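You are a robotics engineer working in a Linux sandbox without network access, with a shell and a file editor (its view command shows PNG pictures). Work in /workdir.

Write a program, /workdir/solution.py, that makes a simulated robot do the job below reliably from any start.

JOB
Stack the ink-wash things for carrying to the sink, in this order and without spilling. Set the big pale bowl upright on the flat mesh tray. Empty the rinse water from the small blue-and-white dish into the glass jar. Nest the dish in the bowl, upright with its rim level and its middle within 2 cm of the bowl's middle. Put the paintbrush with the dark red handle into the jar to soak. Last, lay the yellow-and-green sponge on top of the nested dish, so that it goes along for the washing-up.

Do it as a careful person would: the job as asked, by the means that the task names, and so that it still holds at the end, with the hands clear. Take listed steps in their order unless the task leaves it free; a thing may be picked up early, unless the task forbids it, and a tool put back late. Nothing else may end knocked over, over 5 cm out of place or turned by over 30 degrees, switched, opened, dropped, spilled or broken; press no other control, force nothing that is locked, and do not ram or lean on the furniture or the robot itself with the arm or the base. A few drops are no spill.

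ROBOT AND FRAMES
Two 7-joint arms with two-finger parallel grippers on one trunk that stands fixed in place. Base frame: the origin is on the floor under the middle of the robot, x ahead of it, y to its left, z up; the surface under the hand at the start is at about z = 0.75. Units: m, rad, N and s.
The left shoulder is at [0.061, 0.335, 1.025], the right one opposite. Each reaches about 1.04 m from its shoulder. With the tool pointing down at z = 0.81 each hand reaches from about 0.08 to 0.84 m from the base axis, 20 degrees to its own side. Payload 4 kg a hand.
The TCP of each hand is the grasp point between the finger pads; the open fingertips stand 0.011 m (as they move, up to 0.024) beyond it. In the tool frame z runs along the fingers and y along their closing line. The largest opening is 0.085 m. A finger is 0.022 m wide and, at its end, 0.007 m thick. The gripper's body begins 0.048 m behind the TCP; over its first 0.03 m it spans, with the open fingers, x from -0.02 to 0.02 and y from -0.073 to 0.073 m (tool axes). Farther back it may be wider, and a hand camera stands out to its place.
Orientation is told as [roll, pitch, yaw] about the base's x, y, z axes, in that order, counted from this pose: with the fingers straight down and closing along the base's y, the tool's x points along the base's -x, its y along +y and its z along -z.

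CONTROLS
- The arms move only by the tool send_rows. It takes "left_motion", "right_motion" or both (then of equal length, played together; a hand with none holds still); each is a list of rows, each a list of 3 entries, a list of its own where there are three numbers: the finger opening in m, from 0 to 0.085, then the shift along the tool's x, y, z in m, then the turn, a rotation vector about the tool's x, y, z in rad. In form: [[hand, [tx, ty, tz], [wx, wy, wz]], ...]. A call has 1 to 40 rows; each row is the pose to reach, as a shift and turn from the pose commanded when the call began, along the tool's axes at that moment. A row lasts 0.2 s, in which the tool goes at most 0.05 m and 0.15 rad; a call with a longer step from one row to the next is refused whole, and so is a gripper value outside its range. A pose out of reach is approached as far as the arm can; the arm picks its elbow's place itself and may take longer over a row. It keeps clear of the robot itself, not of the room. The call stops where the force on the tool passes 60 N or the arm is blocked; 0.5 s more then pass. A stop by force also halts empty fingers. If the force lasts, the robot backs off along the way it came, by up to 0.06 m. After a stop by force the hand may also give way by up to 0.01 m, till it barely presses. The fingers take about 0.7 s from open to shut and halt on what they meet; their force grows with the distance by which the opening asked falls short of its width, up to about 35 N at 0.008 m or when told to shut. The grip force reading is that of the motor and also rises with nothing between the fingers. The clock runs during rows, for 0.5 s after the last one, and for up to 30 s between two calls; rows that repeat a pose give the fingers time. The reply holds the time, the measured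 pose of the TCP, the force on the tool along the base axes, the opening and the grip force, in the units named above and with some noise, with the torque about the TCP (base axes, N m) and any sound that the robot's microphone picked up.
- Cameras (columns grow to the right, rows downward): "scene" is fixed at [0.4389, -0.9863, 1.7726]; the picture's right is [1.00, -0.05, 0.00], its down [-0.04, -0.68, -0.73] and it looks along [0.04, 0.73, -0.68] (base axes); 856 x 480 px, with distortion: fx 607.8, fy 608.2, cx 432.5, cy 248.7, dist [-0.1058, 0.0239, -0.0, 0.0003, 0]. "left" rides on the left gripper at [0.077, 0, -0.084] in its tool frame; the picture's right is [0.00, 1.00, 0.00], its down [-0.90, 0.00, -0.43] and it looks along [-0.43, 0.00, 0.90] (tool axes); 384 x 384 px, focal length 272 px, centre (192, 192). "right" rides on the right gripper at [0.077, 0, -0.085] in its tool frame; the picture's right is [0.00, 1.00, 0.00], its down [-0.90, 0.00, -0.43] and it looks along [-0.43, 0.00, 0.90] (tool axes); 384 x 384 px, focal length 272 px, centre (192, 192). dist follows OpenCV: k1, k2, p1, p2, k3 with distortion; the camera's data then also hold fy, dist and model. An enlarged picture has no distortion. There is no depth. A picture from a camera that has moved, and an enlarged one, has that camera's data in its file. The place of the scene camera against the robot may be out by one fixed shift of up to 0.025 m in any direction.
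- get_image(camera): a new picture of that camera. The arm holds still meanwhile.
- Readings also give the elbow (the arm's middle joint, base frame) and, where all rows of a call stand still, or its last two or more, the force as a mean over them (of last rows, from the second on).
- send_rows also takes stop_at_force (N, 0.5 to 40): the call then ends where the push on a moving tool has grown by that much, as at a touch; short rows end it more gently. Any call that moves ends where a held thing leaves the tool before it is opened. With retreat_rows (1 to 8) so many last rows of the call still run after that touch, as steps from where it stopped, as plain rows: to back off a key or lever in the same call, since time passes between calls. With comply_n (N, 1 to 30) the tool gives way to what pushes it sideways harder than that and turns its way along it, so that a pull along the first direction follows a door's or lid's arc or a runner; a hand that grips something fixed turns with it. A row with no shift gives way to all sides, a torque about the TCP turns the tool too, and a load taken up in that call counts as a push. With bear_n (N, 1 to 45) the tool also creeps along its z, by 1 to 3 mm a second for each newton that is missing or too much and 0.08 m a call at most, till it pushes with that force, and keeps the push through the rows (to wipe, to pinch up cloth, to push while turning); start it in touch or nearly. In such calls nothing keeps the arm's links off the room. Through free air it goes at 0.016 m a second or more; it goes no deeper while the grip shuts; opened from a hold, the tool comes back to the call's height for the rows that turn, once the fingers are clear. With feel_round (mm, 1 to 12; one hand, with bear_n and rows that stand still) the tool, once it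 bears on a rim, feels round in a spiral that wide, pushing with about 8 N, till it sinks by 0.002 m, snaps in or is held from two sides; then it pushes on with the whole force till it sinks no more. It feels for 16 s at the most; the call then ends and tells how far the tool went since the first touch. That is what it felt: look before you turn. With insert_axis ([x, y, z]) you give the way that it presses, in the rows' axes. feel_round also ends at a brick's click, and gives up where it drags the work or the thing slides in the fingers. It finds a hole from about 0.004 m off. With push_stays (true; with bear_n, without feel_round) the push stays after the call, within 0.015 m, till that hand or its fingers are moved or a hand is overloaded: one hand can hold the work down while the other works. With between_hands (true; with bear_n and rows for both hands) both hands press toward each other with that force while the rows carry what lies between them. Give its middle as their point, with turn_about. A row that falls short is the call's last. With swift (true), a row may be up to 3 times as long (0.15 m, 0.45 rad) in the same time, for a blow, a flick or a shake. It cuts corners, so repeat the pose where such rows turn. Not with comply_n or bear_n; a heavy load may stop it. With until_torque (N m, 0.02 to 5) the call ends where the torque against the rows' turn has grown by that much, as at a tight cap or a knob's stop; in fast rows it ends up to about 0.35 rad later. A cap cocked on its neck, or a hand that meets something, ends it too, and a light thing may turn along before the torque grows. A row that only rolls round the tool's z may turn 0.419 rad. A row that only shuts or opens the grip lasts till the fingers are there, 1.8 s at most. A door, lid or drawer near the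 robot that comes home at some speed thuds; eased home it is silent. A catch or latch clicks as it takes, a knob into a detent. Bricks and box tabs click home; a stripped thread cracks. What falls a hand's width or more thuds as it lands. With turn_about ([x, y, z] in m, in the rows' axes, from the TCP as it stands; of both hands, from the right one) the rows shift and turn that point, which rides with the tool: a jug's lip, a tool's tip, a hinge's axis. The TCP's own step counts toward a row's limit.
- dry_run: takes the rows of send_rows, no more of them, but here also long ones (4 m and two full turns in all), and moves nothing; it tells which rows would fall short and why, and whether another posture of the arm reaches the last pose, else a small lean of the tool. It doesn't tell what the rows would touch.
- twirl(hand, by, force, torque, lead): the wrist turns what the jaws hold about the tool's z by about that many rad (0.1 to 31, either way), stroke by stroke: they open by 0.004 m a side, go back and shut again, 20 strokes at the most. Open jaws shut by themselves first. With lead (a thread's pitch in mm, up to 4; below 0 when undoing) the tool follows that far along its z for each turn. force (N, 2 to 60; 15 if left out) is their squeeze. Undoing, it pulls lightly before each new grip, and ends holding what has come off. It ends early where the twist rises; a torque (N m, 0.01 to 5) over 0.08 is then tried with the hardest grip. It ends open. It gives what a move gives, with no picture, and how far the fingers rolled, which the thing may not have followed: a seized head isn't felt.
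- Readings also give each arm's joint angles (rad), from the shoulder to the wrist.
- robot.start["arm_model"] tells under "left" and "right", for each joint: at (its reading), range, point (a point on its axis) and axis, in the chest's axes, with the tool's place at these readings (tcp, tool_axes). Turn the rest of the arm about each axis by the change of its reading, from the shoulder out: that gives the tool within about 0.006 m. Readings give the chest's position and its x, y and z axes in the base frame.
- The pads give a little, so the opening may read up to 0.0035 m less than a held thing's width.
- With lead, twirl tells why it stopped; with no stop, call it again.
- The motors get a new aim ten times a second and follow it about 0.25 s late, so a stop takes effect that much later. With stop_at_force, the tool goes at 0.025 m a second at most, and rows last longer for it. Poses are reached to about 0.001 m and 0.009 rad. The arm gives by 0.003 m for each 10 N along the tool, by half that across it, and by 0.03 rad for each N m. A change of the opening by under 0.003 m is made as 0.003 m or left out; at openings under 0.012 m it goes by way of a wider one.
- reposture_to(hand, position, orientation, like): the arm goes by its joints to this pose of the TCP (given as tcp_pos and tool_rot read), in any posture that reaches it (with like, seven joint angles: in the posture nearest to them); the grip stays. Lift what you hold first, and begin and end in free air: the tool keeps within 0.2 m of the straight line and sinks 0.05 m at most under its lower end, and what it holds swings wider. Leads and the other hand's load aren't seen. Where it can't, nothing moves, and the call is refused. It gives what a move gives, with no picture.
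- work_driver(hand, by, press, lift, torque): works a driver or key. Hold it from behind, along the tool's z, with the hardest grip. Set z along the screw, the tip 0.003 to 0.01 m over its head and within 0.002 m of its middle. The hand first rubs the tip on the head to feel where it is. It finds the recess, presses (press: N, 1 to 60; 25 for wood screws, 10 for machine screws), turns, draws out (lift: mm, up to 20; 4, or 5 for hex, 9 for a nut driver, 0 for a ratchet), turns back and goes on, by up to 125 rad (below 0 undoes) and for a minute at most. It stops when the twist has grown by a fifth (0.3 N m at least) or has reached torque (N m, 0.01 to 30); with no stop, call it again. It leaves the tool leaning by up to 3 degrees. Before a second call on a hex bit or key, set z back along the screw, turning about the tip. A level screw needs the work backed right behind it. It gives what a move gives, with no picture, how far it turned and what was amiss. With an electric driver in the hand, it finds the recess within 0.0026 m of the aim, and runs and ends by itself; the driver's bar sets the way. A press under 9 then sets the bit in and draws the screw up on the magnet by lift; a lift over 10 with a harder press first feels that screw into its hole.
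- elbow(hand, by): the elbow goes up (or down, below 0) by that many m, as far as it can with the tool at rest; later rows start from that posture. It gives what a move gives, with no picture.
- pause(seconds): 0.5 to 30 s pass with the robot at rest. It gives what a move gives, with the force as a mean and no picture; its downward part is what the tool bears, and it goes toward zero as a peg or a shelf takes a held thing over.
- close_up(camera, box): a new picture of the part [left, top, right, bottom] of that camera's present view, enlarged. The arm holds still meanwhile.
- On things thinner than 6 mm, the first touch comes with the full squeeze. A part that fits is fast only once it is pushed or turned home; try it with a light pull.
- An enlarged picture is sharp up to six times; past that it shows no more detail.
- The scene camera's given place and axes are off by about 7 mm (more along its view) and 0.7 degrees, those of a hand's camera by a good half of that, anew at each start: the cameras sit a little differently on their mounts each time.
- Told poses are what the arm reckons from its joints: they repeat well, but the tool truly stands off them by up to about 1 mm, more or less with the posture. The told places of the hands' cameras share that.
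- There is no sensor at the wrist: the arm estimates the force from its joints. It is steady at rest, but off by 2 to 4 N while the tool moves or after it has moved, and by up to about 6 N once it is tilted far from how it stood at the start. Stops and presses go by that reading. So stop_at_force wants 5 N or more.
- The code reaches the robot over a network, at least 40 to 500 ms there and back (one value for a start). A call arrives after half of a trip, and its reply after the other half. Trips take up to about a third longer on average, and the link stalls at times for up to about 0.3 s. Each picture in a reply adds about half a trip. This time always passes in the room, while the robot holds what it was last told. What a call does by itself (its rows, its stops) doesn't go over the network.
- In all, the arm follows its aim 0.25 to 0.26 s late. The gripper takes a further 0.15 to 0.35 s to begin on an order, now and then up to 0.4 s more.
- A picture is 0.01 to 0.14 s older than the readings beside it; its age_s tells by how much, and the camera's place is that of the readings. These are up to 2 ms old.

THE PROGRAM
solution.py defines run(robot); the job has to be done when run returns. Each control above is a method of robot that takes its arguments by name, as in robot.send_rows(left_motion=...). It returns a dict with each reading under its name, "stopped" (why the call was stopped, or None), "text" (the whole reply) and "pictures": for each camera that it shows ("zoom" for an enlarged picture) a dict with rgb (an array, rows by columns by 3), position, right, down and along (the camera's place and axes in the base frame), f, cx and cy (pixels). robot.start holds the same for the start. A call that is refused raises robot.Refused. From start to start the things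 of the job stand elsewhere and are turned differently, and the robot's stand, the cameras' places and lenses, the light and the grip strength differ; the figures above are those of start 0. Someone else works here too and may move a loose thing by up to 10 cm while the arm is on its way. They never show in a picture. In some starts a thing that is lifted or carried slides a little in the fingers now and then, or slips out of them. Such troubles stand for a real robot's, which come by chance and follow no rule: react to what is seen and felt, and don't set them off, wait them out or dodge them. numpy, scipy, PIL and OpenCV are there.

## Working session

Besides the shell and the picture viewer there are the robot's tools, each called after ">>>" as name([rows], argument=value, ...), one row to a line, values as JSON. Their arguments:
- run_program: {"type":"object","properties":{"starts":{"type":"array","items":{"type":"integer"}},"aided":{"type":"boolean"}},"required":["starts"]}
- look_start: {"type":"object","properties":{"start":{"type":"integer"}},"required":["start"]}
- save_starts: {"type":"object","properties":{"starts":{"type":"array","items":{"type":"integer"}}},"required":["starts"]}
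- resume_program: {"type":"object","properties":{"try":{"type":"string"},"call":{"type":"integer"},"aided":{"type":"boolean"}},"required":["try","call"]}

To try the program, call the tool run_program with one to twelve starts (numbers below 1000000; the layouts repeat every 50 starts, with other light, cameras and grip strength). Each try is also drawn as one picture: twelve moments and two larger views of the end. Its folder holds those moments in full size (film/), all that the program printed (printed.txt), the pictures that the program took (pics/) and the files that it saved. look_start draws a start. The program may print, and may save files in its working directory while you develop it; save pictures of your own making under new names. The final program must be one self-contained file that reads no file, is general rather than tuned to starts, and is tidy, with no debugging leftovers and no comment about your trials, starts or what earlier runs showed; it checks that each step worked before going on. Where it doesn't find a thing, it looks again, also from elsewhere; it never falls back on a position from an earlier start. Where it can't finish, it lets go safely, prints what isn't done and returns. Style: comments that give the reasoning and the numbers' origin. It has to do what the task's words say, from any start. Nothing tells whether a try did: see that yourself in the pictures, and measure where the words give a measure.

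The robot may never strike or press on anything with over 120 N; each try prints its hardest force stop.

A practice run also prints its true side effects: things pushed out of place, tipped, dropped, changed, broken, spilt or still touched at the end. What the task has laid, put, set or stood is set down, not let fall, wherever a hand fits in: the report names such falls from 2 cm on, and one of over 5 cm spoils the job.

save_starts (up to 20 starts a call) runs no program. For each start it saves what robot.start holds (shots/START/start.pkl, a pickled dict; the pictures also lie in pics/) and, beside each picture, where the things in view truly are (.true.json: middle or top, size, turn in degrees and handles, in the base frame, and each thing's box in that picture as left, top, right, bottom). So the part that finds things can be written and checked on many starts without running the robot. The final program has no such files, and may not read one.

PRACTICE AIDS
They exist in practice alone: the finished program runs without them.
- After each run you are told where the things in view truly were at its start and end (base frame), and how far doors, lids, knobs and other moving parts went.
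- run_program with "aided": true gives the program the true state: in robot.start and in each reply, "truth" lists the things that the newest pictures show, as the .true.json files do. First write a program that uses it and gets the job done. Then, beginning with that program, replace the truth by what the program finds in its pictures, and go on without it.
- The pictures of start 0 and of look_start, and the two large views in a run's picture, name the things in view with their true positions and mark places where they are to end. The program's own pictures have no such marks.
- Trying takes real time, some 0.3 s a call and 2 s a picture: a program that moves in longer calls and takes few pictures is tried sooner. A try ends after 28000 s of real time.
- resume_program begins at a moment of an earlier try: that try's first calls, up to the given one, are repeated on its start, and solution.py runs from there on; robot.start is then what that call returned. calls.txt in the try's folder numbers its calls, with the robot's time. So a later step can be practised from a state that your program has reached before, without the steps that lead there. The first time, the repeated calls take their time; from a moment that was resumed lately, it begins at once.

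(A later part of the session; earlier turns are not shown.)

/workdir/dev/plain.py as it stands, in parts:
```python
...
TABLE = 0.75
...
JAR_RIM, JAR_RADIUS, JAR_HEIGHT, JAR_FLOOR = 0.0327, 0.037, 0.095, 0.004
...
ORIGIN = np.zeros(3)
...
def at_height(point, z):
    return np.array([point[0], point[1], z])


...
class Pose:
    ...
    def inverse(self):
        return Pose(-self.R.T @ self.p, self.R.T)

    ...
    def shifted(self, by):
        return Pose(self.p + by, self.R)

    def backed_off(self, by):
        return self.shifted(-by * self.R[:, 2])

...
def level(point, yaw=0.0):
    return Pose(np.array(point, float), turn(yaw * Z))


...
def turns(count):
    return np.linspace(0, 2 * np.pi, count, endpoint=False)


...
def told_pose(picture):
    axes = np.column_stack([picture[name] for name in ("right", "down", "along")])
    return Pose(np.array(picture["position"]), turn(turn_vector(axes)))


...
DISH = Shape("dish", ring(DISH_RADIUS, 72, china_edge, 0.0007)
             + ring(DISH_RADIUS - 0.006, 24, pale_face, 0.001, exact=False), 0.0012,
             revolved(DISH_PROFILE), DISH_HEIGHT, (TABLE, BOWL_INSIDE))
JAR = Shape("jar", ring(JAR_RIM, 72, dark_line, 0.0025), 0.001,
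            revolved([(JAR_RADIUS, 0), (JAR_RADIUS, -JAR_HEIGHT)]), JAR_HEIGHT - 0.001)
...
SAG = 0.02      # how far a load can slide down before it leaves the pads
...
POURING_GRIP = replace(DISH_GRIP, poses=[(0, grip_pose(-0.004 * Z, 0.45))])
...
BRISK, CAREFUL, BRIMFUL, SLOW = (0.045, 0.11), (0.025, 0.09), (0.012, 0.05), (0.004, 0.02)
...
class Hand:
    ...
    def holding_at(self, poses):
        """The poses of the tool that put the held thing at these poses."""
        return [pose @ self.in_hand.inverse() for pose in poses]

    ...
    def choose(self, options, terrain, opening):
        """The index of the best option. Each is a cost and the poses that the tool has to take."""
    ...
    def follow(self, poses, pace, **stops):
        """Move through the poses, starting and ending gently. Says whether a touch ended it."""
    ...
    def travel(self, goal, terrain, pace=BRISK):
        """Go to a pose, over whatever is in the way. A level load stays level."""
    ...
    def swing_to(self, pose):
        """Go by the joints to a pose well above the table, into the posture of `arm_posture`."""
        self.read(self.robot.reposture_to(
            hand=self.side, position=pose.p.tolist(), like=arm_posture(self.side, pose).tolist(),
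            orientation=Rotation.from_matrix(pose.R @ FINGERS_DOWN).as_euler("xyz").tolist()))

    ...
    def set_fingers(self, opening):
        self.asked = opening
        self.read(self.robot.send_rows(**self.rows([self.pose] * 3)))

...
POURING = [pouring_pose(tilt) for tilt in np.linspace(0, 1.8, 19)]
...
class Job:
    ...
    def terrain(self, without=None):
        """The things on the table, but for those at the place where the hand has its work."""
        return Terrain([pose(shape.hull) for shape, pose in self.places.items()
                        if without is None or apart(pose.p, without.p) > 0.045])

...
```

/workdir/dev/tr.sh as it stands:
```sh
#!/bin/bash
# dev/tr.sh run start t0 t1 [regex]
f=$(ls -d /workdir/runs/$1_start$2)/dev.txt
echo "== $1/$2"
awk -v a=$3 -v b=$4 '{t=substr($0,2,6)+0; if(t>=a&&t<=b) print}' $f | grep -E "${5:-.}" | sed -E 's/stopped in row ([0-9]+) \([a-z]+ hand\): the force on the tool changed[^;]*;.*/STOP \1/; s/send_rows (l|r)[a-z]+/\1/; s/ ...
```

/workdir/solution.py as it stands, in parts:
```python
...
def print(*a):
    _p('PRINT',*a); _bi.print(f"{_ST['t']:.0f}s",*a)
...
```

>>> run_program(starts=[2,3,5,7,8,9,10,11,12,13,14,15], aided=true)

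```text
start 2: the program ran to its end; ended at 476 s after 200 calls; force stops 0; side effects: spilled 4 ml or g; something was spilt; picture: runs/010_start2/film.png
truly, at the start (base frame, m): water bowl middle [0.302, 0.047, 0.775], turned 25.0 degrees; mesh tray middle [0.281, 0.392, 0.758], turned -62.0 degrees; ink dish middle [0.28, -0.145, 0.763], turned 57.0 degrees; water jar middle [0.338, -0.383, 0.797], turned -102.0 degrees; water bowl top [0.302, 0.047, 0.754], turned 25.0 degrees; wash brush middle [0.773, -0.355, 0.754], turned 119.0 degrees; sponge middle [0.459, -0.335, 0.766]; list card middle [0.555, -0.015, 0.751], turned -95.0 degrees
truly, at the end (base frame, m): water bowl middle [0.279, 0.396, 0.792], turned 110.0 degrees; mesh tray middle [0.281, 0.392, 0.758], turned -62.0 degrees; ink dish middle [0.277, 0.393, 0.784], turned 57.0 degrees; water jar middle [0.338, -0.383, 0.797], turned -102.0 degrees; wash brush middle [0.328, -0.4, 0.836], turned 63.0 degrees; sponge middle [0.275, 0.394, 0.813]; rubber stamp middle [0.69, -0.61, 0.839], turned -84.0 degrees; case of medium leads middle [0.662, 0.571, 0.753], turned -54.0 degrees; highlighter button middle [0.698, 0.523, 0.757], slid to -0.0 (shut 0.0, open 0.012); flower page middle [0.632, 0.273, 0.764], turned to -0.0 degrees (shut 0.0, open 184.0); sketchbook middle [0.626, 0.272, 0.761], turned -124.0 degrees; sketchbook cover middle [0.63, 0.269, 0.751], turned to -0.0 degrees (shut 0.0, open 90.0); mechanical pencil middle [0.737, 0.541, 0.754], turned -97.0 degrees; highlighter middle [0.763, 0.499, 0.756], turned -107.0 degrees; pink ink brush pen middle [0.704, 0.253, 0.769], turned 24.0 degrees; wash card middle [0.565, -0.17, 0.751], turned -88.0 degrees
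truly, parts that move: highlighter button slides from 0 (shut) to 12 (open) mm: -0 at the start, -0 to -0 on the way, -0 at the end; flower page turns from 0 (shut) to 184 (open) degrees: -0 at the start, -0 to -0 on the way, -0 at the end; sketchbook cover turns from 0 (shut) to 90 (open) degrees: -0 at the start, -0 to -0 on the way, -0 at the end
292s Trouble: the brush is no longer where it was
476s All done.

start 3: the program ran to its end; ended at 440 s after 193 calls; force stops 0; side effects: none; picture: runs/010_start3/film.png
truly, at the start (base frame, m): water bowl middle [0.402, 0.02, 0.775], turned 92.0 degrees; mesh tray middle [0.447, 0.432, 0.758], turned -113.0 degrees; ink dish middle [0.361, -0.143, 0.763], turned -96.0 degrees; water jar middle [0.462, -0.311, 0.797], turned 26.0 degrees; water bowl top [0.402, 0.02, 0.754], turned 92.0 degrees; wash brush middle [0.524, -0.132, 0.754], turned -99.0 degrees; sponge middle [0.822, -0.323, 0.766]
truly, at the end (base frame, m): water bowl middle [0.445, 0.431, 0.792], turned 151.0 degrees; mesh tray middle [0.447, 0.432, 0.758], turned -113.0 degrees; ink dish middle [0.445, 0.432, 0.784], turned -80.0 degrees; water jar middle [0.462, -0.311, 0.797], turned 26.0 degrees; wash brush middle [0.471, -0.293, 0.836], turned -119.0 degrees; sponge middle [0.444, 0.432, 0.813]; rubber stamp middle [0.79, -0.56, 0.839], turned -84.0 degrees; flower page middle [0.732, 0.323, 0.764], turned to -0.0 degrees (shut 0.0, open 184.0); sketchbook middle [0.726, 0.322, 0.761], turned -124.0 degrees; eraser middle [0.67, 0.715, 0.756], turned -18.0 degrees; case of medium leads middle [0.762, 0.621, 0.753], turned -54.0 degrees
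truly, parts that move: flower page turns from 0 (shut) to 184 (open) degrees: -0 at the start, -0 to -0 on the way, -0 at the end; sketchbook cover turns from 0 (shut) to 90 (open) degrees: -0 at the start, -0 to -0 on the way, -0 at the end
70s Trouble: the bowl is no longer where it was
440s All done.

start 5: the program ran to its end; ended at 868 s after 460 calls; force stops 0; side effects: something was spilt; picture: runs/010_start5/film.png
truly, at the start (base frame, m): water bowl middle [0.386, 0.042, 0.775], turned -119.0 degrees; mesh tray middle [0.314, 0.412, 0.758], turned -151.0 degrees; ink dish middle [0.316, -0.122, 0.763], turned -1.0 degrees; water jar middle [0.356, -0.239, 0.797], turned -55.0 degrees; water bowl top [0.386, 0.042, 0.754], turned -119.0 degrees; wash brush middle [0.458, -0.203, 0.754], turned -73.0 degrees; sponge middle [0.653, -0.257, 0.766]; list card middle [0.555, 0.035, 0.751], turned -95.0 degrees; swatch card middle [0.675, 0.055, 0.751], turned -86.0 degrees; wash card middle [0.565, -0.12, 0.751], turned -88.0 degrees; flower page middle [0.632, 0.323, 0.764], turned to -0.0 degrees (shut 0.0, open 184.0); sketchbook middle [0.626, 0.322, 0.761], turned -124.0 degrees
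truly, at the end (base frame, m): water bowl middle [0.315, 0.41, 0.792], turned 11.0 degrees; mesh tray middle [0.314, 0.412, 0.758], turned -151.0 degrees; ink dish middle [0.315, 0.411, 0.784], turned 54.0 degrees; water jar middle [0.356, -0.239, 0.797], turned -55.0 degrees; wash brush middle [0.353, -0.219, 0.836], turned -77.0 degrees; sponge middle [0.309, 0.409, 0.813]; rubber stamp middle [0.69, -0.56, 0.839], turned -84.0 degrees; flower page middle [0.632, 0.323, 0.764], turned to -0.0 degrees (shut 0.0, open 184.0); sketchbook middle [0.626, 0.322, 0.761], turned -124.0 degrees; sketchbook cover middle [0.63, 0.319, 0.751], turned to -0.0 degrees (shut 0.0, open 90.0); case of medium leads middle [0.662, 0.621, 0.753], turned -54.0 degrees; highlighter button middle [0.698, 0.573, 0.757], slid to -0.0 (shut 0.0, open 0.012); eraser middle [0.57, 0.715, 0.756], turned -18.0 degrees; pink ink brush pen middle [0.704, 0.303, 0.769], turned 24.0 degrees; lead case cap middle [0.689, 0.641, 0.753], turned -54.0 degrees; mechanical pencil middle [0.737, 0.591, 0.754], turned -97.0 degrees
truly, parts that move: flower page turns from 0 (shut) to 184 (open) degrees: -0 at the start, -0 to -0 on the way, -0 at the end; sketchbook cover turns from 0 (shut) to 90 (open) degrees: -0 at the start, -0 to -0 on the way, -0 at the end; highlighter button slides from 0 (shut) to 12 (open) mm: -0 at the start, -0 to -0 on the way, -0 at the end; fern page turns from 0 (shut) to 184 (open) degrees: -0 at the start, -0 to -0 on the way, -0 at the end; pencil button slides from 0 (shut) to 2 (open) mm: -0 at the start, -0 to -0 on the way, -0 at the end
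543s Trouble: the sponge has not come along
868s Not done: lay the sponge on the dish

start 7: the program ran to its end; ended at 456 s after 206 calls; force stops 0; side effects: none; picture: runs/010_start7/film.png
truly, at the start (base frame, m): water bowl middle [0.472, 0.124, 0.775], turned -80.0 degrees; mesh tray middle [0.505, 0.441, 0.758], turned -175.0 degrees; ink dish middle [0.464, -0.177, 0.763], turned 150.0 degrees; water jar middle [0.54, -0.335, 0.797], turned 63.0 degrees; water bowl top [0.472, 0.124, 0.754], turned -80.0 degrees; wash brush middle [0.899, -0.145, 0.754], turned -89.0 degrees; sponge middle [0.746, -0.323, 0.766]
truly, at the end (base frame, m): water bowl middle [0.505, 0.44, 0.792], turned -20.0 degrees; mesh tray middle [0.505, 0.441, 0.758], turned -175.0 degrees; ink dish middle [0.505, 0.441, 0.784], turned -116.0 degrees; water jar middle [0.54, -0.335, 0.797], turned 63.0 degrees; water bowl top [0.505, 0.44, 0.771], turned -20.0 degrees; wash brush middle [0.896, -0.145, 0.754], turned -92.0 degrees; sponge middle [0.746, -0.323, 0.766]; rubber stamp middle [0.79, -0.56, 0.839], turned -84.0 degrees; flower page middle [0.732, 0.323, 0.764], turned to -0.0 degrees (shut 0.0, open 184.0); sketchbook middle [0.726, 0.322, 0.761], turned -124.0 degrees; sketchbook cover middle [0.73, 0.319, 0.751], turned to -0.0 degrees (shut 0.0, open 90.0)
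truly, parts that move: flower page turns from 0 (shut) to 184 (open) degrees: -0 at the start, -0 to -0 on the way, -0 at the end; sketchbook cover turns from 0 (shut) to 90 (open) degrees: -0 at the start, -0 to -0 on the way, -0 at the end
290s Trouble: the fingers missed the brush
328s Trouble: the fingers missed the brush
365s Trouble: the fingers missed the brush
404s Trouble: the fingers missed the brush
443s Trouble: the fingers missed the brush
456s Not done: put the brush into the jar; lay the sponge on the dish

start 8: the program ran to its end; ended at 448 s after 192 calls; force stops 0; side effects: something was spilt; picture: runs/010_start8/film.png
truly, at the start (base frame, m): water bowl middle [0.422, 0.046, 0.775], turned -98.0 degrees; mesh tray middle [0.396, 0.456, 0.758], turned -83.0 degrees; ink dish middle [0.45, -0.134, 0.763], turned 82.0 degrees; water jar middle [0.432, -0.371, 0.797], turned -38.0 degrees; water bowl top [0.422, 0.046, 0.754], turned -98.0 degrees; wash brush middle [0.587, -0.053, 0.754], turned -87.0 degrees; sponge middle [0.578, -0.352, 0.766]; list card middle [0.655, -0.015, 0.751], turned -95.0 degrees
truly, at the end (base frame, m): water bowl middle [0.395, 0.455, 0.792], turned -141.0 degrees; mesh tray middle [0.396, 0.456, 0.758], turned -83.0 degrees; ink dish middle [0.395, 0.456, 0.784], turned 157.0 degrees; water jar middle [0.432, -0.371, 0.797], turned -38.0 degrees; wash brush middle [0.441, -0.353, 0.836], turned -119.0 degrees; sponge middle [0.395, 0.456, 0.813]; eraser middle [0.67, 0.665, 0.756], turned -18.0 degrees; case of medium leads middle [0.762, 0.571, 0.753], turned -54.0 degrees; flower page middle [0.732, 0.273, 0.764], turned to -0.0 degrees (shut 0.0, open 184.0); sketchbook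 middle [0.726, 0.272, 0.761], turned -124.0 degrees; sketchbook cover middle [0.73, 0.269, 0.751], turned to -0.0 degrees (shut 0.0, open 90.0); highlighter button middle [0.798, 0.523, 0.757], slid to -0.0 (shut 0.0, open 0.012); soft drawing pencil middle [0.695, 0.724, 0.753], turned -95.0 degrees
truly, parts that move: flower page turns from 0 (shut) to 184 (open) degrees: -0 at the start, -0 to -0 on the way, -0 at the end; sketchbook cover turns from 0 (shut) to 90 (open) degrees: -0 at the start, -0 to -0 on the way, -0 at the end; highlighter button slides from 0 (shut) to 12 (open) mm: -0 at the start, -0 to -0 on the way, -0 at the end; fern page turns from 0 (shut) to 184 (open) degrees: -0 at the start, -0 to -0 on the way, -0 at the end
70s Trouble: the bowl is no longer where it was
448s All done.

start 9: the program ran to its end; ended at 549 s after 195 calls; force stops 0; side effects: none; picture: runs/010_start9/film.png
truly, at the start (base frame, m): water bowl middle [0.306, 0.039, 0.775], turned -93.0 degrees; mesh tray middle [0.362, 0.21, 0.758], turned -157.0 degrees; ink dish middle [0.424, -0.163, 0.763], turned 131.0 degrees; water jar middle [0.339, -0.331, 0.797], turned -117.0 degrees; water bowl top [0.306, 0.039, 0.754], turned -93.0 degrees; wash brush middle [0.611, -0.341, 0.754], turned 168.0 degrees; sponge middle [0.817, -0.361, 0.766]
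truly, at the end (base frame, m): water bowl middle [0.366, 0.207, 0.792], turned 47.0 degrees; mesh tray middle [0.362, 0.21, 0.758], turned -157.0 degrees; ink dish middle [0.366, 0.207, 0.784], turned 176.0 degrees; water jar middle [0.339, -0.331, 0.797], turned -117.0 degrees; wash brush middle [0.336, -0.351, 0.836], turned 76.0 degrees; sponge middle [0.364, 0.205, 0.813]; rubber stamp middle [0.69, -0.61, 0.839], turned -84.0 degrees; flower page middle [0.632, 0.273, 0.764], turned to -0.0 degrees (shut 0.0, open 184.0); fern page middle [0.632, 0.273, 0.763], turned to -0.0 degrees (shut 0.0, open 184.0); sketchbook middle [0.625, 0.272, 0.761], turned -124.0 degrees; sketchbook cover middle [0.63, 0.269, 0.751], turned to -0.0 degrees (shut 0.0, open 90.0); pink ink brush pen middle [0.704, 0.253, 0.769], turned 24.0 degrees; wash card middle [0.565, -0.17, 0.751], turned -88.0 degrees; pen cap middle [0.765, 0.327, 0.755], turned -171.0 degrees; ink pad middle [0.714, -0.75, 0.807], turned -90.0 degrees
truly, parts that move: flower page turns from 0 (shut) to 184 (open) degrees: -0 at the start, -0 to -0 on the way, -0 at the end; sketchbook cover turns from 0 (shut) to 90 (open) degrees: -0 at the start, -0 to -0 on the way, -0 at the end; fern page turns from 0 (shut) to 184 (open) degrees: -0 at the start, -0 to -0 on the way, -0 at the end
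451s Trouble: the right arm fell short
453s Trouble: the right arm fell short
454s Trouble: the right arm fell short
548s All done.

start 10: the program ran to its end; ended at 456 s after 183 calls; force stops 0; side effects: something was spilt; picture: runs/010_start10/film.png
truly, at the start (base frame, m): water bowl middle [0.308, 0.111, 0.775], turned -58.0 degrees; mesh tray middle [0.366, 0.43, 0.758], turned 97.0 degrees; ink dish middle [0.373, -0.089, 0.763], turned 168.0 degrees; water jar middle [0.313, -0.197, 0.797], turned 169.0 degrees; water bowl top [0.308, 0.111, 0.754], turned -58.0 degrees; wash brush middle [0.73, -0.256, 0.754], turned 95.0 degrees; sponge middle [0.506, -0.216, 0.766]; list card middle [0.555, 0.085, 0.751], turned -95.0 degrees; wash card middle [0.565, -0.07, 0.751], turned -88.0 degrees; swatch card middle [0.675, 0.105, 0.751], turned -86.0 degrees; rubber stamp middle [0.69, -0.51, 0.839], turned -84.0 degrees
truly, at the end (base frame, m): water bowl middle [0.367, 0.434, 0.792], turned -2.0 degrees; mesh tray middle [0.366, 0.43, 0.758], turned 97.0 degrees; ink dish middle [0.368, 0.435, 0.784], turned -72.0 degrees; water jar middle [0.313, -0.197, 0.797], turned 169.0 degrees; sponge middle [0.366, 0.434, 0.813]; rubber stamp middle [0.69, -0.51, 0.839], turned -84.0 degrees; flower page middle [0.632, 0.373, 0.764], turned to -0.0 degrees (shut 0.0, open 184.0); fern page middle [0.632, 0.373, 0.763], turned to -0.0 degrees (shut 0.0, open 184.0); sketchbook middle [0.626, 0.372, 0.761], turned -124.0 degrees; sketchbook cover middle [0.63, 0.369, 0.751], turned to -0.0 degrees (shut 0.0, open 90.0); pink ink brush pen middle [0.704, 0.353, 0.769], turned 24.0 degrees; ink pad middle [0.714, -0.65, 0.807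], turned -90.0 degrees; highlighter button middle [0.698, 0.623, 0.757], slid to -0.0 (shut 0.0, open 0.012); case of medium leads middle [0.663, 0.671, 0.753], turned -54.0 degrees; pen cap middle [0.765, 0.426, 0.755], turned -171.0 degrees; eraser middle [0.57, 0.765, 0.756], turned -18.0 degrees
truly, parts that move: flower page turns from 0 (shut) to 184 (open) degrees: -0 at the start, -0 to -0 on the way, -0 at the end; sketchbook cover turns from 0 (shut) to 90 (open) degrees: -0 at the start, -0 to -0 on the way, -0 at the end; highlighter button slides from 0 (shut) to 12 (open) mm: -0 at the start, -0 to -0 on the way, -0 at the end; fern page turns from 0 (shut) to 184 (open) degrees: -0 at the start, -0 to -0 on the way, -0 at the end
456s All done.

start 11: the program ran to its end; ended at 421 s after 178 calls; force stops 0; side effects: none; picture: runs/010_start11/film.png
truly, at the start (base frame, m): water bowl middle [0.385, 0.099, 0.775], turned -102.0 degrees; mesh tray middle [0.374, 0.393, 0.758], turned 87.0 degrees; ink dish middle [0.383, -0.277, 0.763], turned 142.0 degrees; water jar middle [0.447, -0.099, 0.797], turned -70.0 degrees; water bowl top [0.385, 0.099, 0.754], turned -102.0 degrees; wash brush middle [0.583, -0.239, 0.754], turned 77.0 degrees; sponge middle [0.776, -0.334, 0.766]
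truly, at the end (base frame, m): water bowl middle [0.374, 0.393, 0.792], turned -116.0 degrees; mesh tray middle [0.374, 0.393, 0.758], turned 87.0 degrees; ink dish middle [0.375, 0.393, 0.784], turned -154.0 degrees; water jar middle [0.447, -0.099, 0.797], turned -70.0 degrees; wash brush middle [0.456, -0.117, 0.836], turned 120.0 degrees; sponge middle [0.37, 0.392, 0.813]; rubber stamp middle [0.79, -0.56, 0.839], turned -84.0 degrees; flower page middle [0.732, 0.323, 0.764], turned to -0.0 degrees (shut 0.0, open 184.0); sketchbook middle [0.726, 0.322, 0.761], turned -124.0 degrees; sketchbook cover middle [0.73, 0.319, 0.751], turned to -0.0 degrees (shut 0.0, open 90.0)
truly, parts that move: flower page turns from 0 (shut) to 184 (open) degrees: -0 at the start, -0 to -0 on the way, -0 at the end; sketchbook cover turns from 0 (shut) to 90 (open) degrees: -0 at the start, -0 to -0 on the way, -0 at the end; ink pad lid turns from 0 (shut) to 150 (open) degrees: 150 at the start, 150 to 150 on the way, 150 at the end
421s All done.

start 12: the program ran to its end; ended at 507 s after 205 calls; force stops 0; side effects: something was spilt; picture: runs/010_start12/film.png
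truly, at the start (base frame, m): water bowl middle [0.333, 0.077, 0.775], turned -175.0 degrees; mesh tray middle [0.384, 0.368, 0.758], turned 140.0 degrees; ink dish middle [0.494, -0.207, 0.763], turned -86.0 degrees; water jar middle [0.361, -0.198, 0.797], turned 24.0 degrees; water bowl top [0.333, 0.077, 0.754], turned -175.0 degrees; wash brush middle [0.72, -0.171, 0.754], turned 6.0 degrees; sponge middle [0.66, -0.277, 0.766]
truly, at the end (base frame, m): water bowl middle [0.383, 0.37, 0.792], turned -101.0 degrees; mesh tray middle [0.384, 0.368, 0.758], turned 140.0 degrees; ink dish middle [0.383, 0.371, 0.784], turned -9.0 degrees; water jar middle [0.361, -0.198, 0.797], turned 24.0 degrees; water bowl top [0.383, 0.37, 0.771], turned -101.0 degrees; wash brush middle [0.348, -0.182, 0.836], turned -48.0 degrees; sponge middle [0.382, 0.369, 0.813]; flower page middle [0.682, 0.373, 0.764], turned to -0.0 degrees (shut 0.0, open 184.0); sketchbook middle [0.675, 0.372, 0.761], turned -124.0 degrees; sketchbook cover middle [0.68, 0.369, 0.751], turned to -0.0 degrees (shut 0.0, open 90.0); pink ink brush pen middle [0.754, 0.353, 0.769], turned 24.0 degrees; case of medium leads middle [0.712, 0.671, 0.753], turned -54.0 degrees; highlighter button middle [0.748, 0.623, 0.757], slid to -0.0 (shut 0.0, open 0.012); eraser middle [0.62, 0.765, 0.756], turned -18.0 degrees
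truly, parts that move: flower page turns from 0 (shut) to 184 (open) degrees: -0 at the start, -0 to -0 on the way, -0 at the end; sketchbook cover turns from 0 (shut) to 90 (open) degrees: -0 at the start, -0 to -0 on the way, -0 at the end; highlighter button slides from 0 (shut) to 12 (open) mm: -0 at the start, -0 to -0 on the way, -0 at the end; fern page turns from 0 (shut) to 184 (open) degrees: -0 at the start, -0 to -0 on the way, -0 at the end
142s Trouble: the dish is not in the right hand
366s Trouble: the brush has met something on its way into the jar
506s All done.

start 13: the program ran to its end; ended at 424 s after 181 calls; force stops 0; side effects: spilled 4 ml or g; something was spilt; picture: runs/010_start13/film.png
truly, at the start (base frame, m): water bowl middle [0.402, 0.192, 0.775], turned -178.0 degrees; mesh tray middle [0.379, 0.513, 0.758], turned 92.0 degrees; ink dish middle [0.482, -0.081, 0.763], turned -117.0 degrees; water jar middle [0.369, -0.303, 0.797], turned -101.0 degrees; water bowl top [0.402, 0.192, 0.754], turned -178.0 degrees; wash brush middle [0.527, -0.252, 0.754], turned 89.0 degrees; sponge middle [0.763, -0.293, 0.766]; list card middle [0.605, 0.035, 0.751], turned -95.0 degrees
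truly, at the end (base frame, m): water bowl middle [0.379, 0.515, 0.792], turned -135.0 degrees; mesh tray middle [0.379, 0.513, 0.758], turned 92.0 degrees; ink dish middle [0.38, 0.515, 0.784], turned -51.0 degrees; water jar middle [0.369, -0.303, 0.797], turned -101.0 degrees; wash brush middle [0.381, -0.32, 0.836], turned 122.0 degrees; sponge middle [0.38, 0.517, 0.813]; rubber stamp middle [0.74, -0.56, 0.839], turned -84.0 degrees; flower page middle [0.682, 0.323, 0.764], turned to -0.0 degrees (shut 0.0, open 184.0); sketchbook middle [0.676, 0.322, 0.761], turned -124.0 degrees; sketchbook cover middle [0.68, 0.319, 0.751], turned to -0.0 degrees (shut 0.0, open 90.0); eraser middle [0.62, 0.715, 0.756], turned -18.0 degrees; case of medium leads middle [0.712, 0.621, 0.753], turned -54.0 degrees; pink ink brush pen middle [0.754, 0.303, 0.769], turned 24.0 degrees; ink pad middle [0.764, -0.7, 0.807], turned -90.0 degrees; mechanical pencil middle [0.787, 0.591, 0.754], turned -97.0 degrees; soft drawing pencil middle [0.645, 0.774, 0.753], turned -95.0 degrees
truly, parts that move: flower page turns from 0 (shut) to 184 (open) degrees: -0 at the start, -0 to -0 on the way, -0 at the end; sketchbook cover turns from 0 (shut) to 90 (open) degrees: -0 at the start, -0 to -0 on the way, -0 at the end; fern page turns from 0 (shut) to 184 (open) degrees: -0 at the start, -0 to -0 on the way, -0 at the end
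424s All done.

start 14: the program ran to its end; ended at 501 s after 196 calls; force stops 0; side effects: none; picture: runs/010_start14/film.png
truly, at the start (base frame, m): water bowl middle [0.342, -0.018, 0.775], turned 172.0 degrees; mesh tray middle [0.305, 0.351, 0.758], turned -87.0 degrees; ink dish middle [0.317, -0.189, 0.763], turned 129.0 degrees; water jar middle [0.47, -0.192, 0.797], turned 164.0 degrees; water bowl top [0.342, -0.018, 0.754], turned 172.0 degrees; wash brush middle [0.595, -0.313, 0.754], turned -166.0 degrees; sponge middle [0.835, -0.361, 0.766]
truly, at the end (base frame, m): water bowl middle [0.304, 0.349, 0.792], turned 144.0 degrees; mesh tray middle [0.305, 0.351, 0.758], turned -87.0 degrees; ink dish middle [0.305, 0.348, 0.784], turned 116.0 degrees; water jar middle [0.47, -0.192, 0.797], turned 164.0 degrees; wash brush middle [0.476, -0.173, 0.836], turned -106.0 degrees; sponge middle [0.301, 0.349, 0.813]; eraser middle [0.62, 0.665, 0.756], turned -18.0 degrees; rubber stamp middle [0.74, -0.61, 0.839], turned -84.0 degrees; case of medium leads middle [0.712, 0.571, 0.753], turned -54.0 degrees; flower page middle [0.682, 0.273, 0.764], turned to -0.0 degrees (shut 0.0, open 184.0); sketchbook middle [0.676, 0.272, 0.761], turned -124.0 degrees; sketchbook cover middle [0.68, 0.269, 0.751], turned to -0.0 degrees (shut 0.0, open 90.0); soft drawing pencil middle [0.645, 0.724, 0.753], turned -95.0 degrees; mechanical pencil middle [0.787, 0.541, 0.754], turned -97.0 degrees; medium drawing pencil middle [0.646, 0.757, 0.753], turned -92.0 degrees; wash card middle [0.615, -0.17, 0.751], turned -88.0 degrees
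truly, parts that move: flower page turns from 0 (shut) to 184 (open) degrees: -0 at the start, -0 to -0 on the way, -0 at the end; sketchbook cover turns from 0 (shut) to 90 (open) degrees: -0 at the start, -0 to -0 on the way, -0 at the end
241s Trouble: the dish is no longer where it was
501s All done.

start 15: the program ran to its end; ended at 455 s after 190 calls; force stops 0; side effects: spilled 3 ml or g; something was spilt; picture: runs/010_start15/film.png
truly, at the start (base frame, m): water bowl middle [0.372, 0.084, 0.775], turned 68.0 degrees; mesh tray middle [0.338, 0.415, 0.758], turned 42.0 degrees; ink dish middle [0.38, -0.354, 0.763], turned 159.0 degrees; water jar middle [0.265, -0.174, 0.797], turned -33.0 degrees; water bowl top [0.372, 0.084, 0.754], turned 68.0 degrees; wash brush middle [0.488, -0.219, 0.754], turned 99.0 degrees; sponge middle [0.85, -0.273, 0.766]; wash card middle [0.565, -0.17, 0.751], turned -88.0 degrees; list card middle [0.555, -0.015, 0.751], turned -95.0 degrees
truly, at the end (base frame, m): water bowl middle [0.338, 0.413, 0.792], turned -157.0 degrees; mesh tray middle [0.338, 0.415, 0.758], turned 42.0 degrees; ink dish middle [0.338, 0.413, 0.784], turned -136.0 degrees; water jar middle [0.265, -0.174, 0.797], turned -33.0 degrees; wash brush middle [0.27, -0.194, 0.836], turned 104.0 degrees; sponge middle [0.34, 0.413, 0.813]; rubber stamp middle [0.69, -0.61, 0.839], turned -84.0 degrees; flower page middle [0.632, 0.273, 0.764], turned to -0.0 degrees (shut 0.0, open 184.0); sketchbook middle [0.626, 0.272, 0.761], turned -124.0 degrees; sketchbook cover middle [0.63, 0.269, 0.751], turned to -0.0 degrees (shut 0.0, open 90.0); pink ink brush pen middle [0.704, 0.253, 0.769], turned 24.0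 degrees; wash card middle [0.565, -0.17, 0.751], turned -88.0 degrees; pen cap middle [0.765, 0.326, 0.755], turned -171.0 degrees; ink pad middle [0.714, -0.75, 0.807], turned -90.0 degrees
truly, parts that move: flower page turns from 0 (shut) to 184 (open) degrees: -0 at the start, -0 to -0 on the way, -0 at the end; sketchbook cover turns from 0 (shut) to 90 (open) degrees: -0 at the start, -0 to -0 on the way, -0 at the end
455s All done.
```

```bash
cd /workdir && for s in 2 13 15 3 11; do W=150 dev/tr.sh 010 $s 100 230 "load dish|confirm jar" | head -10; done; ls runs/010_start13 runs/010_start13/film; grep -i "spil\|drop\|pour\|sound" runs/010_start13/dev.txt runs/010_start13/calls.txt | head
```

```text
== 010/2
[133.1 c 56] #20 load dish seen [0.28 -0.144 0.809] tilt 0.0 err [0.4 0.3 0.6] tt 0 true in tool [-0.005 -0. 0.009]
[144.6 c 59] #21 load dish seen [0.33 -0.416 0.898] tilt 0.3 err [0.2 -0.7 -0.2] tt 0 true in tool [-0.004 -0. 0.009]
[144.6 c 59] #21 confirm jar m1.00 s0.50 [0.338 -0.384 0.844] tilt 1.4 err [1.2 -0.2 0.9] tt 0
[146.5 c 62] #22 load dish seen [0.33 -0.415 0.879] tilt 0.2 err [1.1 -0.5 0.7] tt 0 true in tool [-0.005 -0.001 0.009]
[154.0 c 64] #23 load dish seen [0.33 -0.413 0.882] tilt 23.0 err [1. 0. 0.2] tt 23 true in tool [-0.005 -0.001 0.009]
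[161.4 c 66] #24 load dish seen [0.333 -0.404 0.883] tilt 45.7 err [0.6 1. -0.4] tt 46 true in tool [-0.006 -0. 0.009]
[168.8 c 68] #25 load dish seen [0.335 -0.394 0.888] tilt 69.1 err [1. 0.4 0.] tt 69 true in tool [-0.005 -0.001 0.009]
[173.9 c 70] #26 load dish NOT SEEN [0.341 -0.375 0.889] tilt 102.8 err [1.1 -0. -0.3] tt 103 true in tool [-0.005 -0.001 0.009]
[183.9 c 73] #27 load dish seen [0.33 -0.415 0.879] tilt 0.5 err [0.3 -0.2 0.5] tt 0 true in tool [-0.005 -0. 0.009]
== 010/13
[128.7 c 54] #20 load dish seen [0.482 -0.08 0.809] tilt 0.1 err [-0.3 0.6 0.5] tt 0 true in tool [-0.005 0. 0.009]
[139.9 c 57] #21 load dish seen [0.361 -0.334 0.899] tilt 0.4 err [-0.2 -0.1 0.1] tt 0 true in tool [-0.004 0. 0.009]
[139.9 c 57] #21 confirm jar m1.00 s0.49 [0.369 -0.303 0.844] tilt 0.8 err [-0.2 1.1 0.9] tt 0
[142.1 c 60] #22 load dish seen [0.361 -0.334 0.879] tilt 0.1 err [-0. 0.4 0.2] tt 0 true in tool [-0.005 0. 0.008]
[149.7 c 62] #23 load dish seen [0.361 -0.331 0.882] tilt 22.8 err [0.3 0.4 -0.4] tt 23 true in tool [-0.005 -0. 0.008]
[157.3 c 64] #24 load dish seen [0.367 -0.323 0.887] tilt 45.8 err [3.6 -0.4 4.] tt 46 true in tool [-0.004 -0. 0.008]
[165.2 c 66] #25 load dish seen [0.367 -0.313 0.887] tilt 68.6 err [4.3 0.8 3.5] tt 67 true in tool [-0.004 -0. 0.008]
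[170.5 c 68] #26 load dish NOT SEEN [0.37 -0.294 0.889] tilt 103.2 err [4. 2.9 1.1] tt 102 true in tool [-0.005 0. 0.009]
[180.8 c 71] #27 load dish seen [0.357 -0.332 0.881] tilt 0.4 err [-0.1 -0. 6.8] tt 2 true in tool [-0.005 0. 0.009]
== 010/15
[160.5 c 65] #23 load dish seen [0.38 -0.353 0.808] tilt 0.1 err [-0.2 -0.2 -0.4] tt 0 true in tool [-0.004 -0. 0.009]
[168.3 c 67] #24 load dish seen [0.281 -0.202 0.899] tilt 0.3 err [-0.9 0.1 0.3] tt 1 true in tool [-0.005 0. 0.009]
[168.3 c 67] #24 confirm jar m0.97 s0.49 [0.264 -0.173 0.844] tilt 1.6 err [0.1 -0.2 0.1] tt 0
[170.5 c 70] #25 load dish seen [0.28 -0.202 0.878] tilt 0.1 err [-0.7 0.4 -0.5] tt 1 true in tool [-0.004 0. 0.008]
[178.1 c 72] #26 load dish seen [0.279 -0.199 0.882] tilt 22.7 err [-0.7 -0.3 -0.] tt 22 true in tool [-0.004 0. 0.009]
[185.8 c 74] #27 load dish seen [0.275 -0.192 0.883] tilt 45.8 err [-1.1 0.2 -0.2] tt 45 true in tool [-0.005 0.001 0.009]
[193.4 c 76] #28 load dish seen [0.269 -0.183 0.887] tilt 68.9 err [-0.3 -0.6 0.6] tt 68 true in tool [-0.003 0. 0.009]
[198.6 c 78] #29 load dish seen [0.259 -0.166 0.889] tilt 103.0 err [-0.9 -0.4 0.9] tt 102 true in tool [-0.003 0.001 0.009]
[208.9 c 81] #30 load dish seen [0.281 -0.202 0.879] tilt 0.3 err [-1.4 0.3 -0.3] tt 1 true in tool [-0.005 0.001 0.008]
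== 010/3
[160.4 c 70] #26 load dish seen [0.362 -0.143 0.809] tilt 0.2 err [0. 0.4 0.2] tt 0 true in tool [-0.005 -0. 0.009]
[169.9 c 73] #27 load dish seen [0.462 -0.344 0.898] tilt 0.3 err [0.2 -0.1 0.8] tt 0 true in tool [-0.005 -0. 0.01]
[169.9 c 73] #27 confirm jar m1.00 s0.50 [0.462 -0.311 0.845] tilt 1.7 err [1.4 0.7 1.9] tt 0
[171.8 c 76] #28 load dish seen [0.463 -0.343 0.879] tilt 0.3 err [0.1 -0.5 0.4] tt 0 true in tool [-0.005 -0. 0.009]
[179.1 c 78] #29 load dish seen [0.462 -0.341 0.882] tilt 22.7 err [0.4 0.1 0.7] tt 22 true in tool [-0.005 -0.001 0.01]
[186.5 c 80] #30 load dish seen [0.462 -0.332 0.883] tilt 46.0 err [0.3 -0.1 0.9] tt 46 true in tool [-0.004 -0.001 0.01]
[193.8 c 82] #31 load dish seen [0.462 -0.323 0.888] tilt 68.7 err [1.3 0.5 0.6] tt 68 true in tool [-0.005 -0.002 0.01]
[198.8 c 84] #32 load dish seen [0.462 -0.302 0.89] tilt 103.0 err [1.3 1. 0.7] tt 103 true in tool [-0.004 -0.002 0.01]
[208.7 c 87] #33 load dish seen [0.463 -0.344 0.878] tilt 0.5 err [0.7 -0.4 0.6] tt 0 true in tool [-0.005 -0.001 0.01]
== 010/11
[128.7 c 54] #20 load dish seen [0.383 -0.276 0.809] tilt 0.2 err [-0.6 0.5 0.] tt 0 true in tool [-0.006 -0. 0.009]
[136.1 c 56] #21 load dish seen [0.464 -0.129 0.899] tilt 0.3 err [-0.8 0.1 0.5] tt 2 true in tool [-0.006 0. 0.009]
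[136.1 c 56] #21 confirm jar m1.00 s0.50 [0.448 -0.098 0.845] tilt 0.4 err [0.7 0.7 1.4] tt 0
[138.3 c 59] #22 load dish seen [0.463 -0.127 0.879] tilt 0.4 err [-0.5 0.4 0.1] tt 1 true in tool [-0.006 -0. 0.009]
[145.9 c 61] #23 load dish seen [0.462 -0.124 0.882] tilt 22.6 err [-1.3 0.2 0.4] tt 21 true in tool [-0.006 0. 0.009]
[153.5 c 63] #24 load dish seen [0.458 -0.117 0.884] tilt 46.2 err [-1.3 -0. -0.6] tt 45 true in tool [-0.006 0.001 0.008]
[161.2 c 65] #25 load dish seen [0.454 -0.108 0.887] tilt 68.1 err [-1. 0.8 -0.9] tt 67 true in tool [-0.007 -0. 0.009]
[166.4 c 67] #26 load dish seen [0.443 -0.091 0.888] tilt 103.4 err [-0.5 0.3 -1.5] tt 102 true in tool [-0.007 -0. 0.009]
[176.7 c 70] #27 load dish seen [0.465 -0.126 0.879] tilt 0.3 err [-0.5 0.5 0.6] tt 2 true in tool [-0.006 -0. 0.009]
runs/010_start13:
calls.txt
dev.txt
film
film.png
log.pkl
pics
printed.txt
solution.py

runs/010_start13/film:
00_0s.png
01_24s.png
02_58s.png
03_75s.png
04_97s.png
05_125s.png
06_150s.png
07_203s.png
08_242s.png
09_288s.png
10_363s.png
11_424s.png
```

```bash
cd /workdir && python dev/ov.py 4 1 010_start13 -22 -23 -24 -25 -26 -27 -28 -29 010_start15 -25 -26 -27 -28
```

```text
(no output)
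```

View /workdir/dev/m1.png

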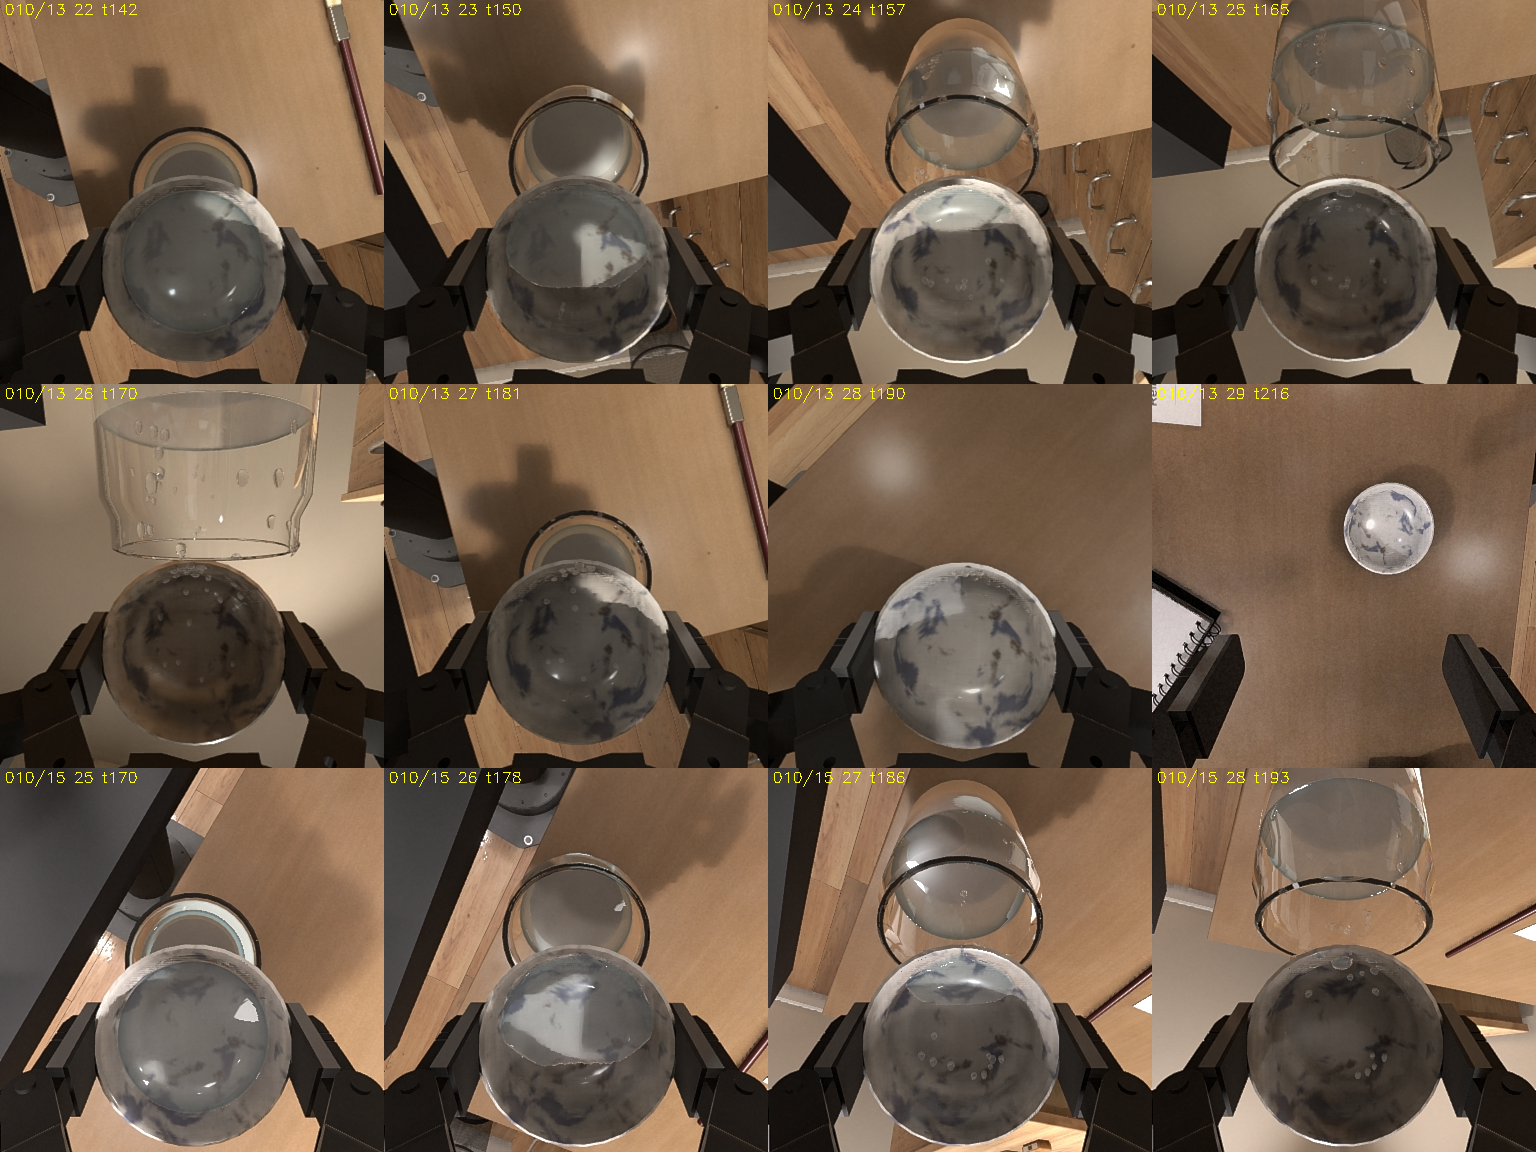

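```bash
cd /workdir && ls dev; cat > dev/exp_pour.py <<'EOF'

import os, json
def _quick(robot):
    job = Job(robot)
    T = {t['name']: t for t in robot.start['truth'] if 'centre' in t}
    job.places[JAR] = level(at_height(T['water jar']['centre'], TABLE + JAR.height))
    job.places[DISH] = level(at_height(T['ink dish']['centre'], TABLE + DISH.height))
    hand = job.right
    job.left.swing_to(job.left.resting); hand.swing_to(hand.resting)
    return job, hand

def _take(job, hand):
    grip = POURING_GRIP; place = job.places[DISH]
    ways = [(cost, place @ level(ORIGIN, yaw), pose) for yaw in turns(24) for cost, pose in grip.poses]
    options = [(cost, [(frame @ pose).backed_off(0.05), frame @ pose]) for cost, frame, pose in ways]
    _, place, pose = ways[hand.choose(options, job.terrain(place), grip.ready)]
    hand.travel((place @ pose).backed_off(0.05), job.terrain())
    hand.follow([place @ pose], SLOW, stop_at_force=8)
    hand.set_fingers(grip.shut)
    hand.grip, hand.source = grip, job.places.pop(DISH)
    hand.as_taken = hand.in_hand = hand.pose.inverse() @ place
    hand.follow([hand.pose.shifted(0.03 * Z)], BRIMFUL)

def _zoom(robot, point, half=40):
    c = robot.start['pictures']['scene']
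    l = told_pose(c).inverse()(point); u = l[:2] / l[2] * c['f'] + (c['cx'], c['cy'])
    return robot.close_up(camera='scene', box=[int(u[0] - half), int(u[1] - half), int(u[0] + half), int(u[1] + half)])['pictures']['zoom']['rgb']

def run(robot):
    job, hand = _quick(robot)
    _take(job, hand)
    jar = job.places[JAR]
    poses = [pose.shifted(JAR_HEIGHT * Z) for pose in [POURING[0].shifted(SAG * Z)] + POURING]
    frames = [level(at_height(jar.p, TABLE), yaw) for yaw in (0, np.pi, 0.4, -0.4, np.pi + 0.4, np.pi - 0.4, 0.8, -0.8)]
    options = [(0.3 * i, hand.holding_at([f @ p for p in poses])) for i, f in enumerate(frames)]
    i = hand.choose(options, job.terrain(jar), hand.opening); print('frame', i)
    tools = options[i][1]
    hand.travel(tools[0], job.terrain(), BRIMFUL)
    hand.follow(tools[1:4], BRIMFUL)
    pics = []
    for k in range(4, 13):
        hand.follow([tools[k]], BRIMFUL)
        im = _zoom(robot, jar.p - 0.02 * Z).copy()
        cv2.putText(im, f"{(k-1)/10}", (5, 25), 0, 0.9, (255, 255, 0), 2); pics.append(cv2.resize(im, (480, 480)))
    cv2.imwrite('pour.png', np.vstack([np.hstack(pics[r:r + 3]) for r in (0, 3, 6)])[..., ::-1])
EOF
cat dev/plain.py dev/exp_pour.py > solution.py
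```

```text
b_vision_old.py
base.py
ed.py
ex1.py
ex2.py
ex3.py
ex4.py
m1.png
m2.png
montage.py
ov.py
p4.py
p5.py
plain.py
show.py
t1.py
t2.py
t2s.py
t3.py
t4.py
t5.py
t6.py
t7.py
t8.py
tail.py
tr.sh
tv.py
```

>>> run_program(starts=[13,2], aided=true)

```text
start 13: the program ran to its end; ended at 73 s after 31 calls; force stops 0; side effects: ink dish tipped; ink dish is still touched; picture: runs/011_start13/film.png
truly, at the start (base frame, m): water bowl middle [0.402, 0.192, 0.775], turned -178.0 degrees; mesh tray middle [0.379, 0.513, 0.758], turned 92.0 degrees; ink dish middle [0.482, -0.081, 0.763], turned -117.0 degrees; water jar middle [0.369, -0.303, 0.797], turned -101.0 degrees; water bowl top [0.402, 0.192, 0.754], turned -178.0 degrees; wash brush middle [0.527, -0.252, 0.754], turned 89.0 degrees; sponge middle [0.763, -0.293, 0.766]; list card middle [0.605, 0.035, 0.751], turned -95.0 degrees
truly, at the end (base frame, m): water bowl middle [0.402, 0.192, 0.775], turned -178.0 degrees; mesh tray middle [0.379, 0.513, 0.758], turned 92.0 degrees; ink dish middle [0.352, -0.285, 0.88], turned 71.0 degrees; water jar middle [0.369, -0.303, 0.797], turned -101.0 degrees; water bowl top [0.402, 0.192, 0.754], turned -178.0 degrees; wash brush middle [0.527, -0.252, 0.754], turned 89.0 degrees; sponge middle [0.763, -0.293, 0.766]; wash card middle [0.615, -0.12, 0.751], turned -88.0 degrees; flower page middle [0.682, 0.323, 0.764], turned to -0.0 degrees (shut 0.0, open 184.0); sketchbook middle [0.676, 0.322, 0.761], turned -124.0 degrees; sketchbook cover middle [0.68, 0.319, 0.751], turned to -0.0 degrees (shut 0.0, open 90.0); eraser middle [0.62, 0.715, 0.756], turned -18.0 degrees; case of medium leads middle [0.712, 0.621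, 0.753], turned -54.0 degrees; mixing tile middle [0.728, -0.115, 0.753], turned -93.0 degrees; list card middle [0.605, 0.035, 0.751], turned -95.0 degrees; pink ink brush pen middle [0.754, 0.303, 0.769], turned 24.0 degrees
truly, parts that move: flower page turns from 0 (shut) to 184 (open) degrees: -0 at the start, -0 to -0 on the way, -0 at the end; sketchbook cover turns from 0 (shut) to 90 (open) degrees: -0 at the start, -0 to -0 on the way, -0 at the end
frame 7

start 2: the program ran to its end; ended at 69 s after 29 calls; force stops 0; side effects: ink dish tipped; ink dish is still touched; something was spilt; picture: runs/011_start2/film.png
truly, at the start (base frame, m): water bowl middle [0.302, 0.047, 0.775], turned 25.0 degrees; mesh tray middle [0.281, 0.392, 0.758], turned -62.0 degrees; ink dish middle [0.28, -0.145, 0.763], turned 57.0 degrees; water jar middle [0.338, -0.383, 0.797], turned -102.0 degrees; water bowl top [0.302, 0.047, 0.754], turned 25.0 degrees; wash brush middle [0.773, -0.355, 0.754], turned 119.0 degrees; sponge middle [0.459, -0.335, 0.766]; list card middle [0.555, -0.015, 0.751], turned -95.0 degrees
truly, at the end (base frame, m): water bowl middle [0.302, 0.047, 0.775], turned 25.0 degrees; mesh tray middle [0.281, 0.392, 0.758], turned -62.0 degrees; ink dish middle [0.319, -0.402, 0.881], turned -49.0 degrees; water jar middle [0.338, -0.383, 0.797], turned -102.0 degrees; water bowl top [0.302, 0.047, 0.754], turned 25.0 degrees; wash brush middle [0.773, -0.355, 0.754], turned 119.0 degrees; sponge middle [0.459, -0.335, 0.766]; wash card middle [0.565, -0.17, 0.751], turned -88.0 degrees; case of medium leads middle [0.662, 0.571, 0.753], turned -54.0 degrees; highlighter button middle [0.698, 0.523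, 0.757], slid to -0.0 (shut 0.0, open 0.012); flower page middle [0.632, 0.273, 0.764], turned to -0.0 degrees (shut 0.0, open 184.0); sketchbook middle [0.626, 0.272, 0.761], turned -124.0 degrees; sketchbook cover middle [0.63, 0.269, 0.751], turned to -0.0 degrees (shut 0.0, open 90.0); mechanical pencil middle [0.737, 0.541, 0.754], turned -97.0 degrees; highlighter middle [0.763, 0.499, 0.756], turned -107.0 degrees; pink ink brush pen middle [0.704, 0.253, 0.769], turned 24.0 degrees
truly, parts that move: highlighter button slides from 0 (shut) to 12 (open) mm: -0 at the start, -0 to -0 on the way, -0 at the end; flower page turns from 0 (shut) to 184 (open) degrees: -0 at the start, -0 to -0 on the way, -0 at the end; sketchbook cover turns from 0 (shut) to 90 (open) degrees: -0 at the start, -0 to -0 on the way, -0 at the end
frame 6
```

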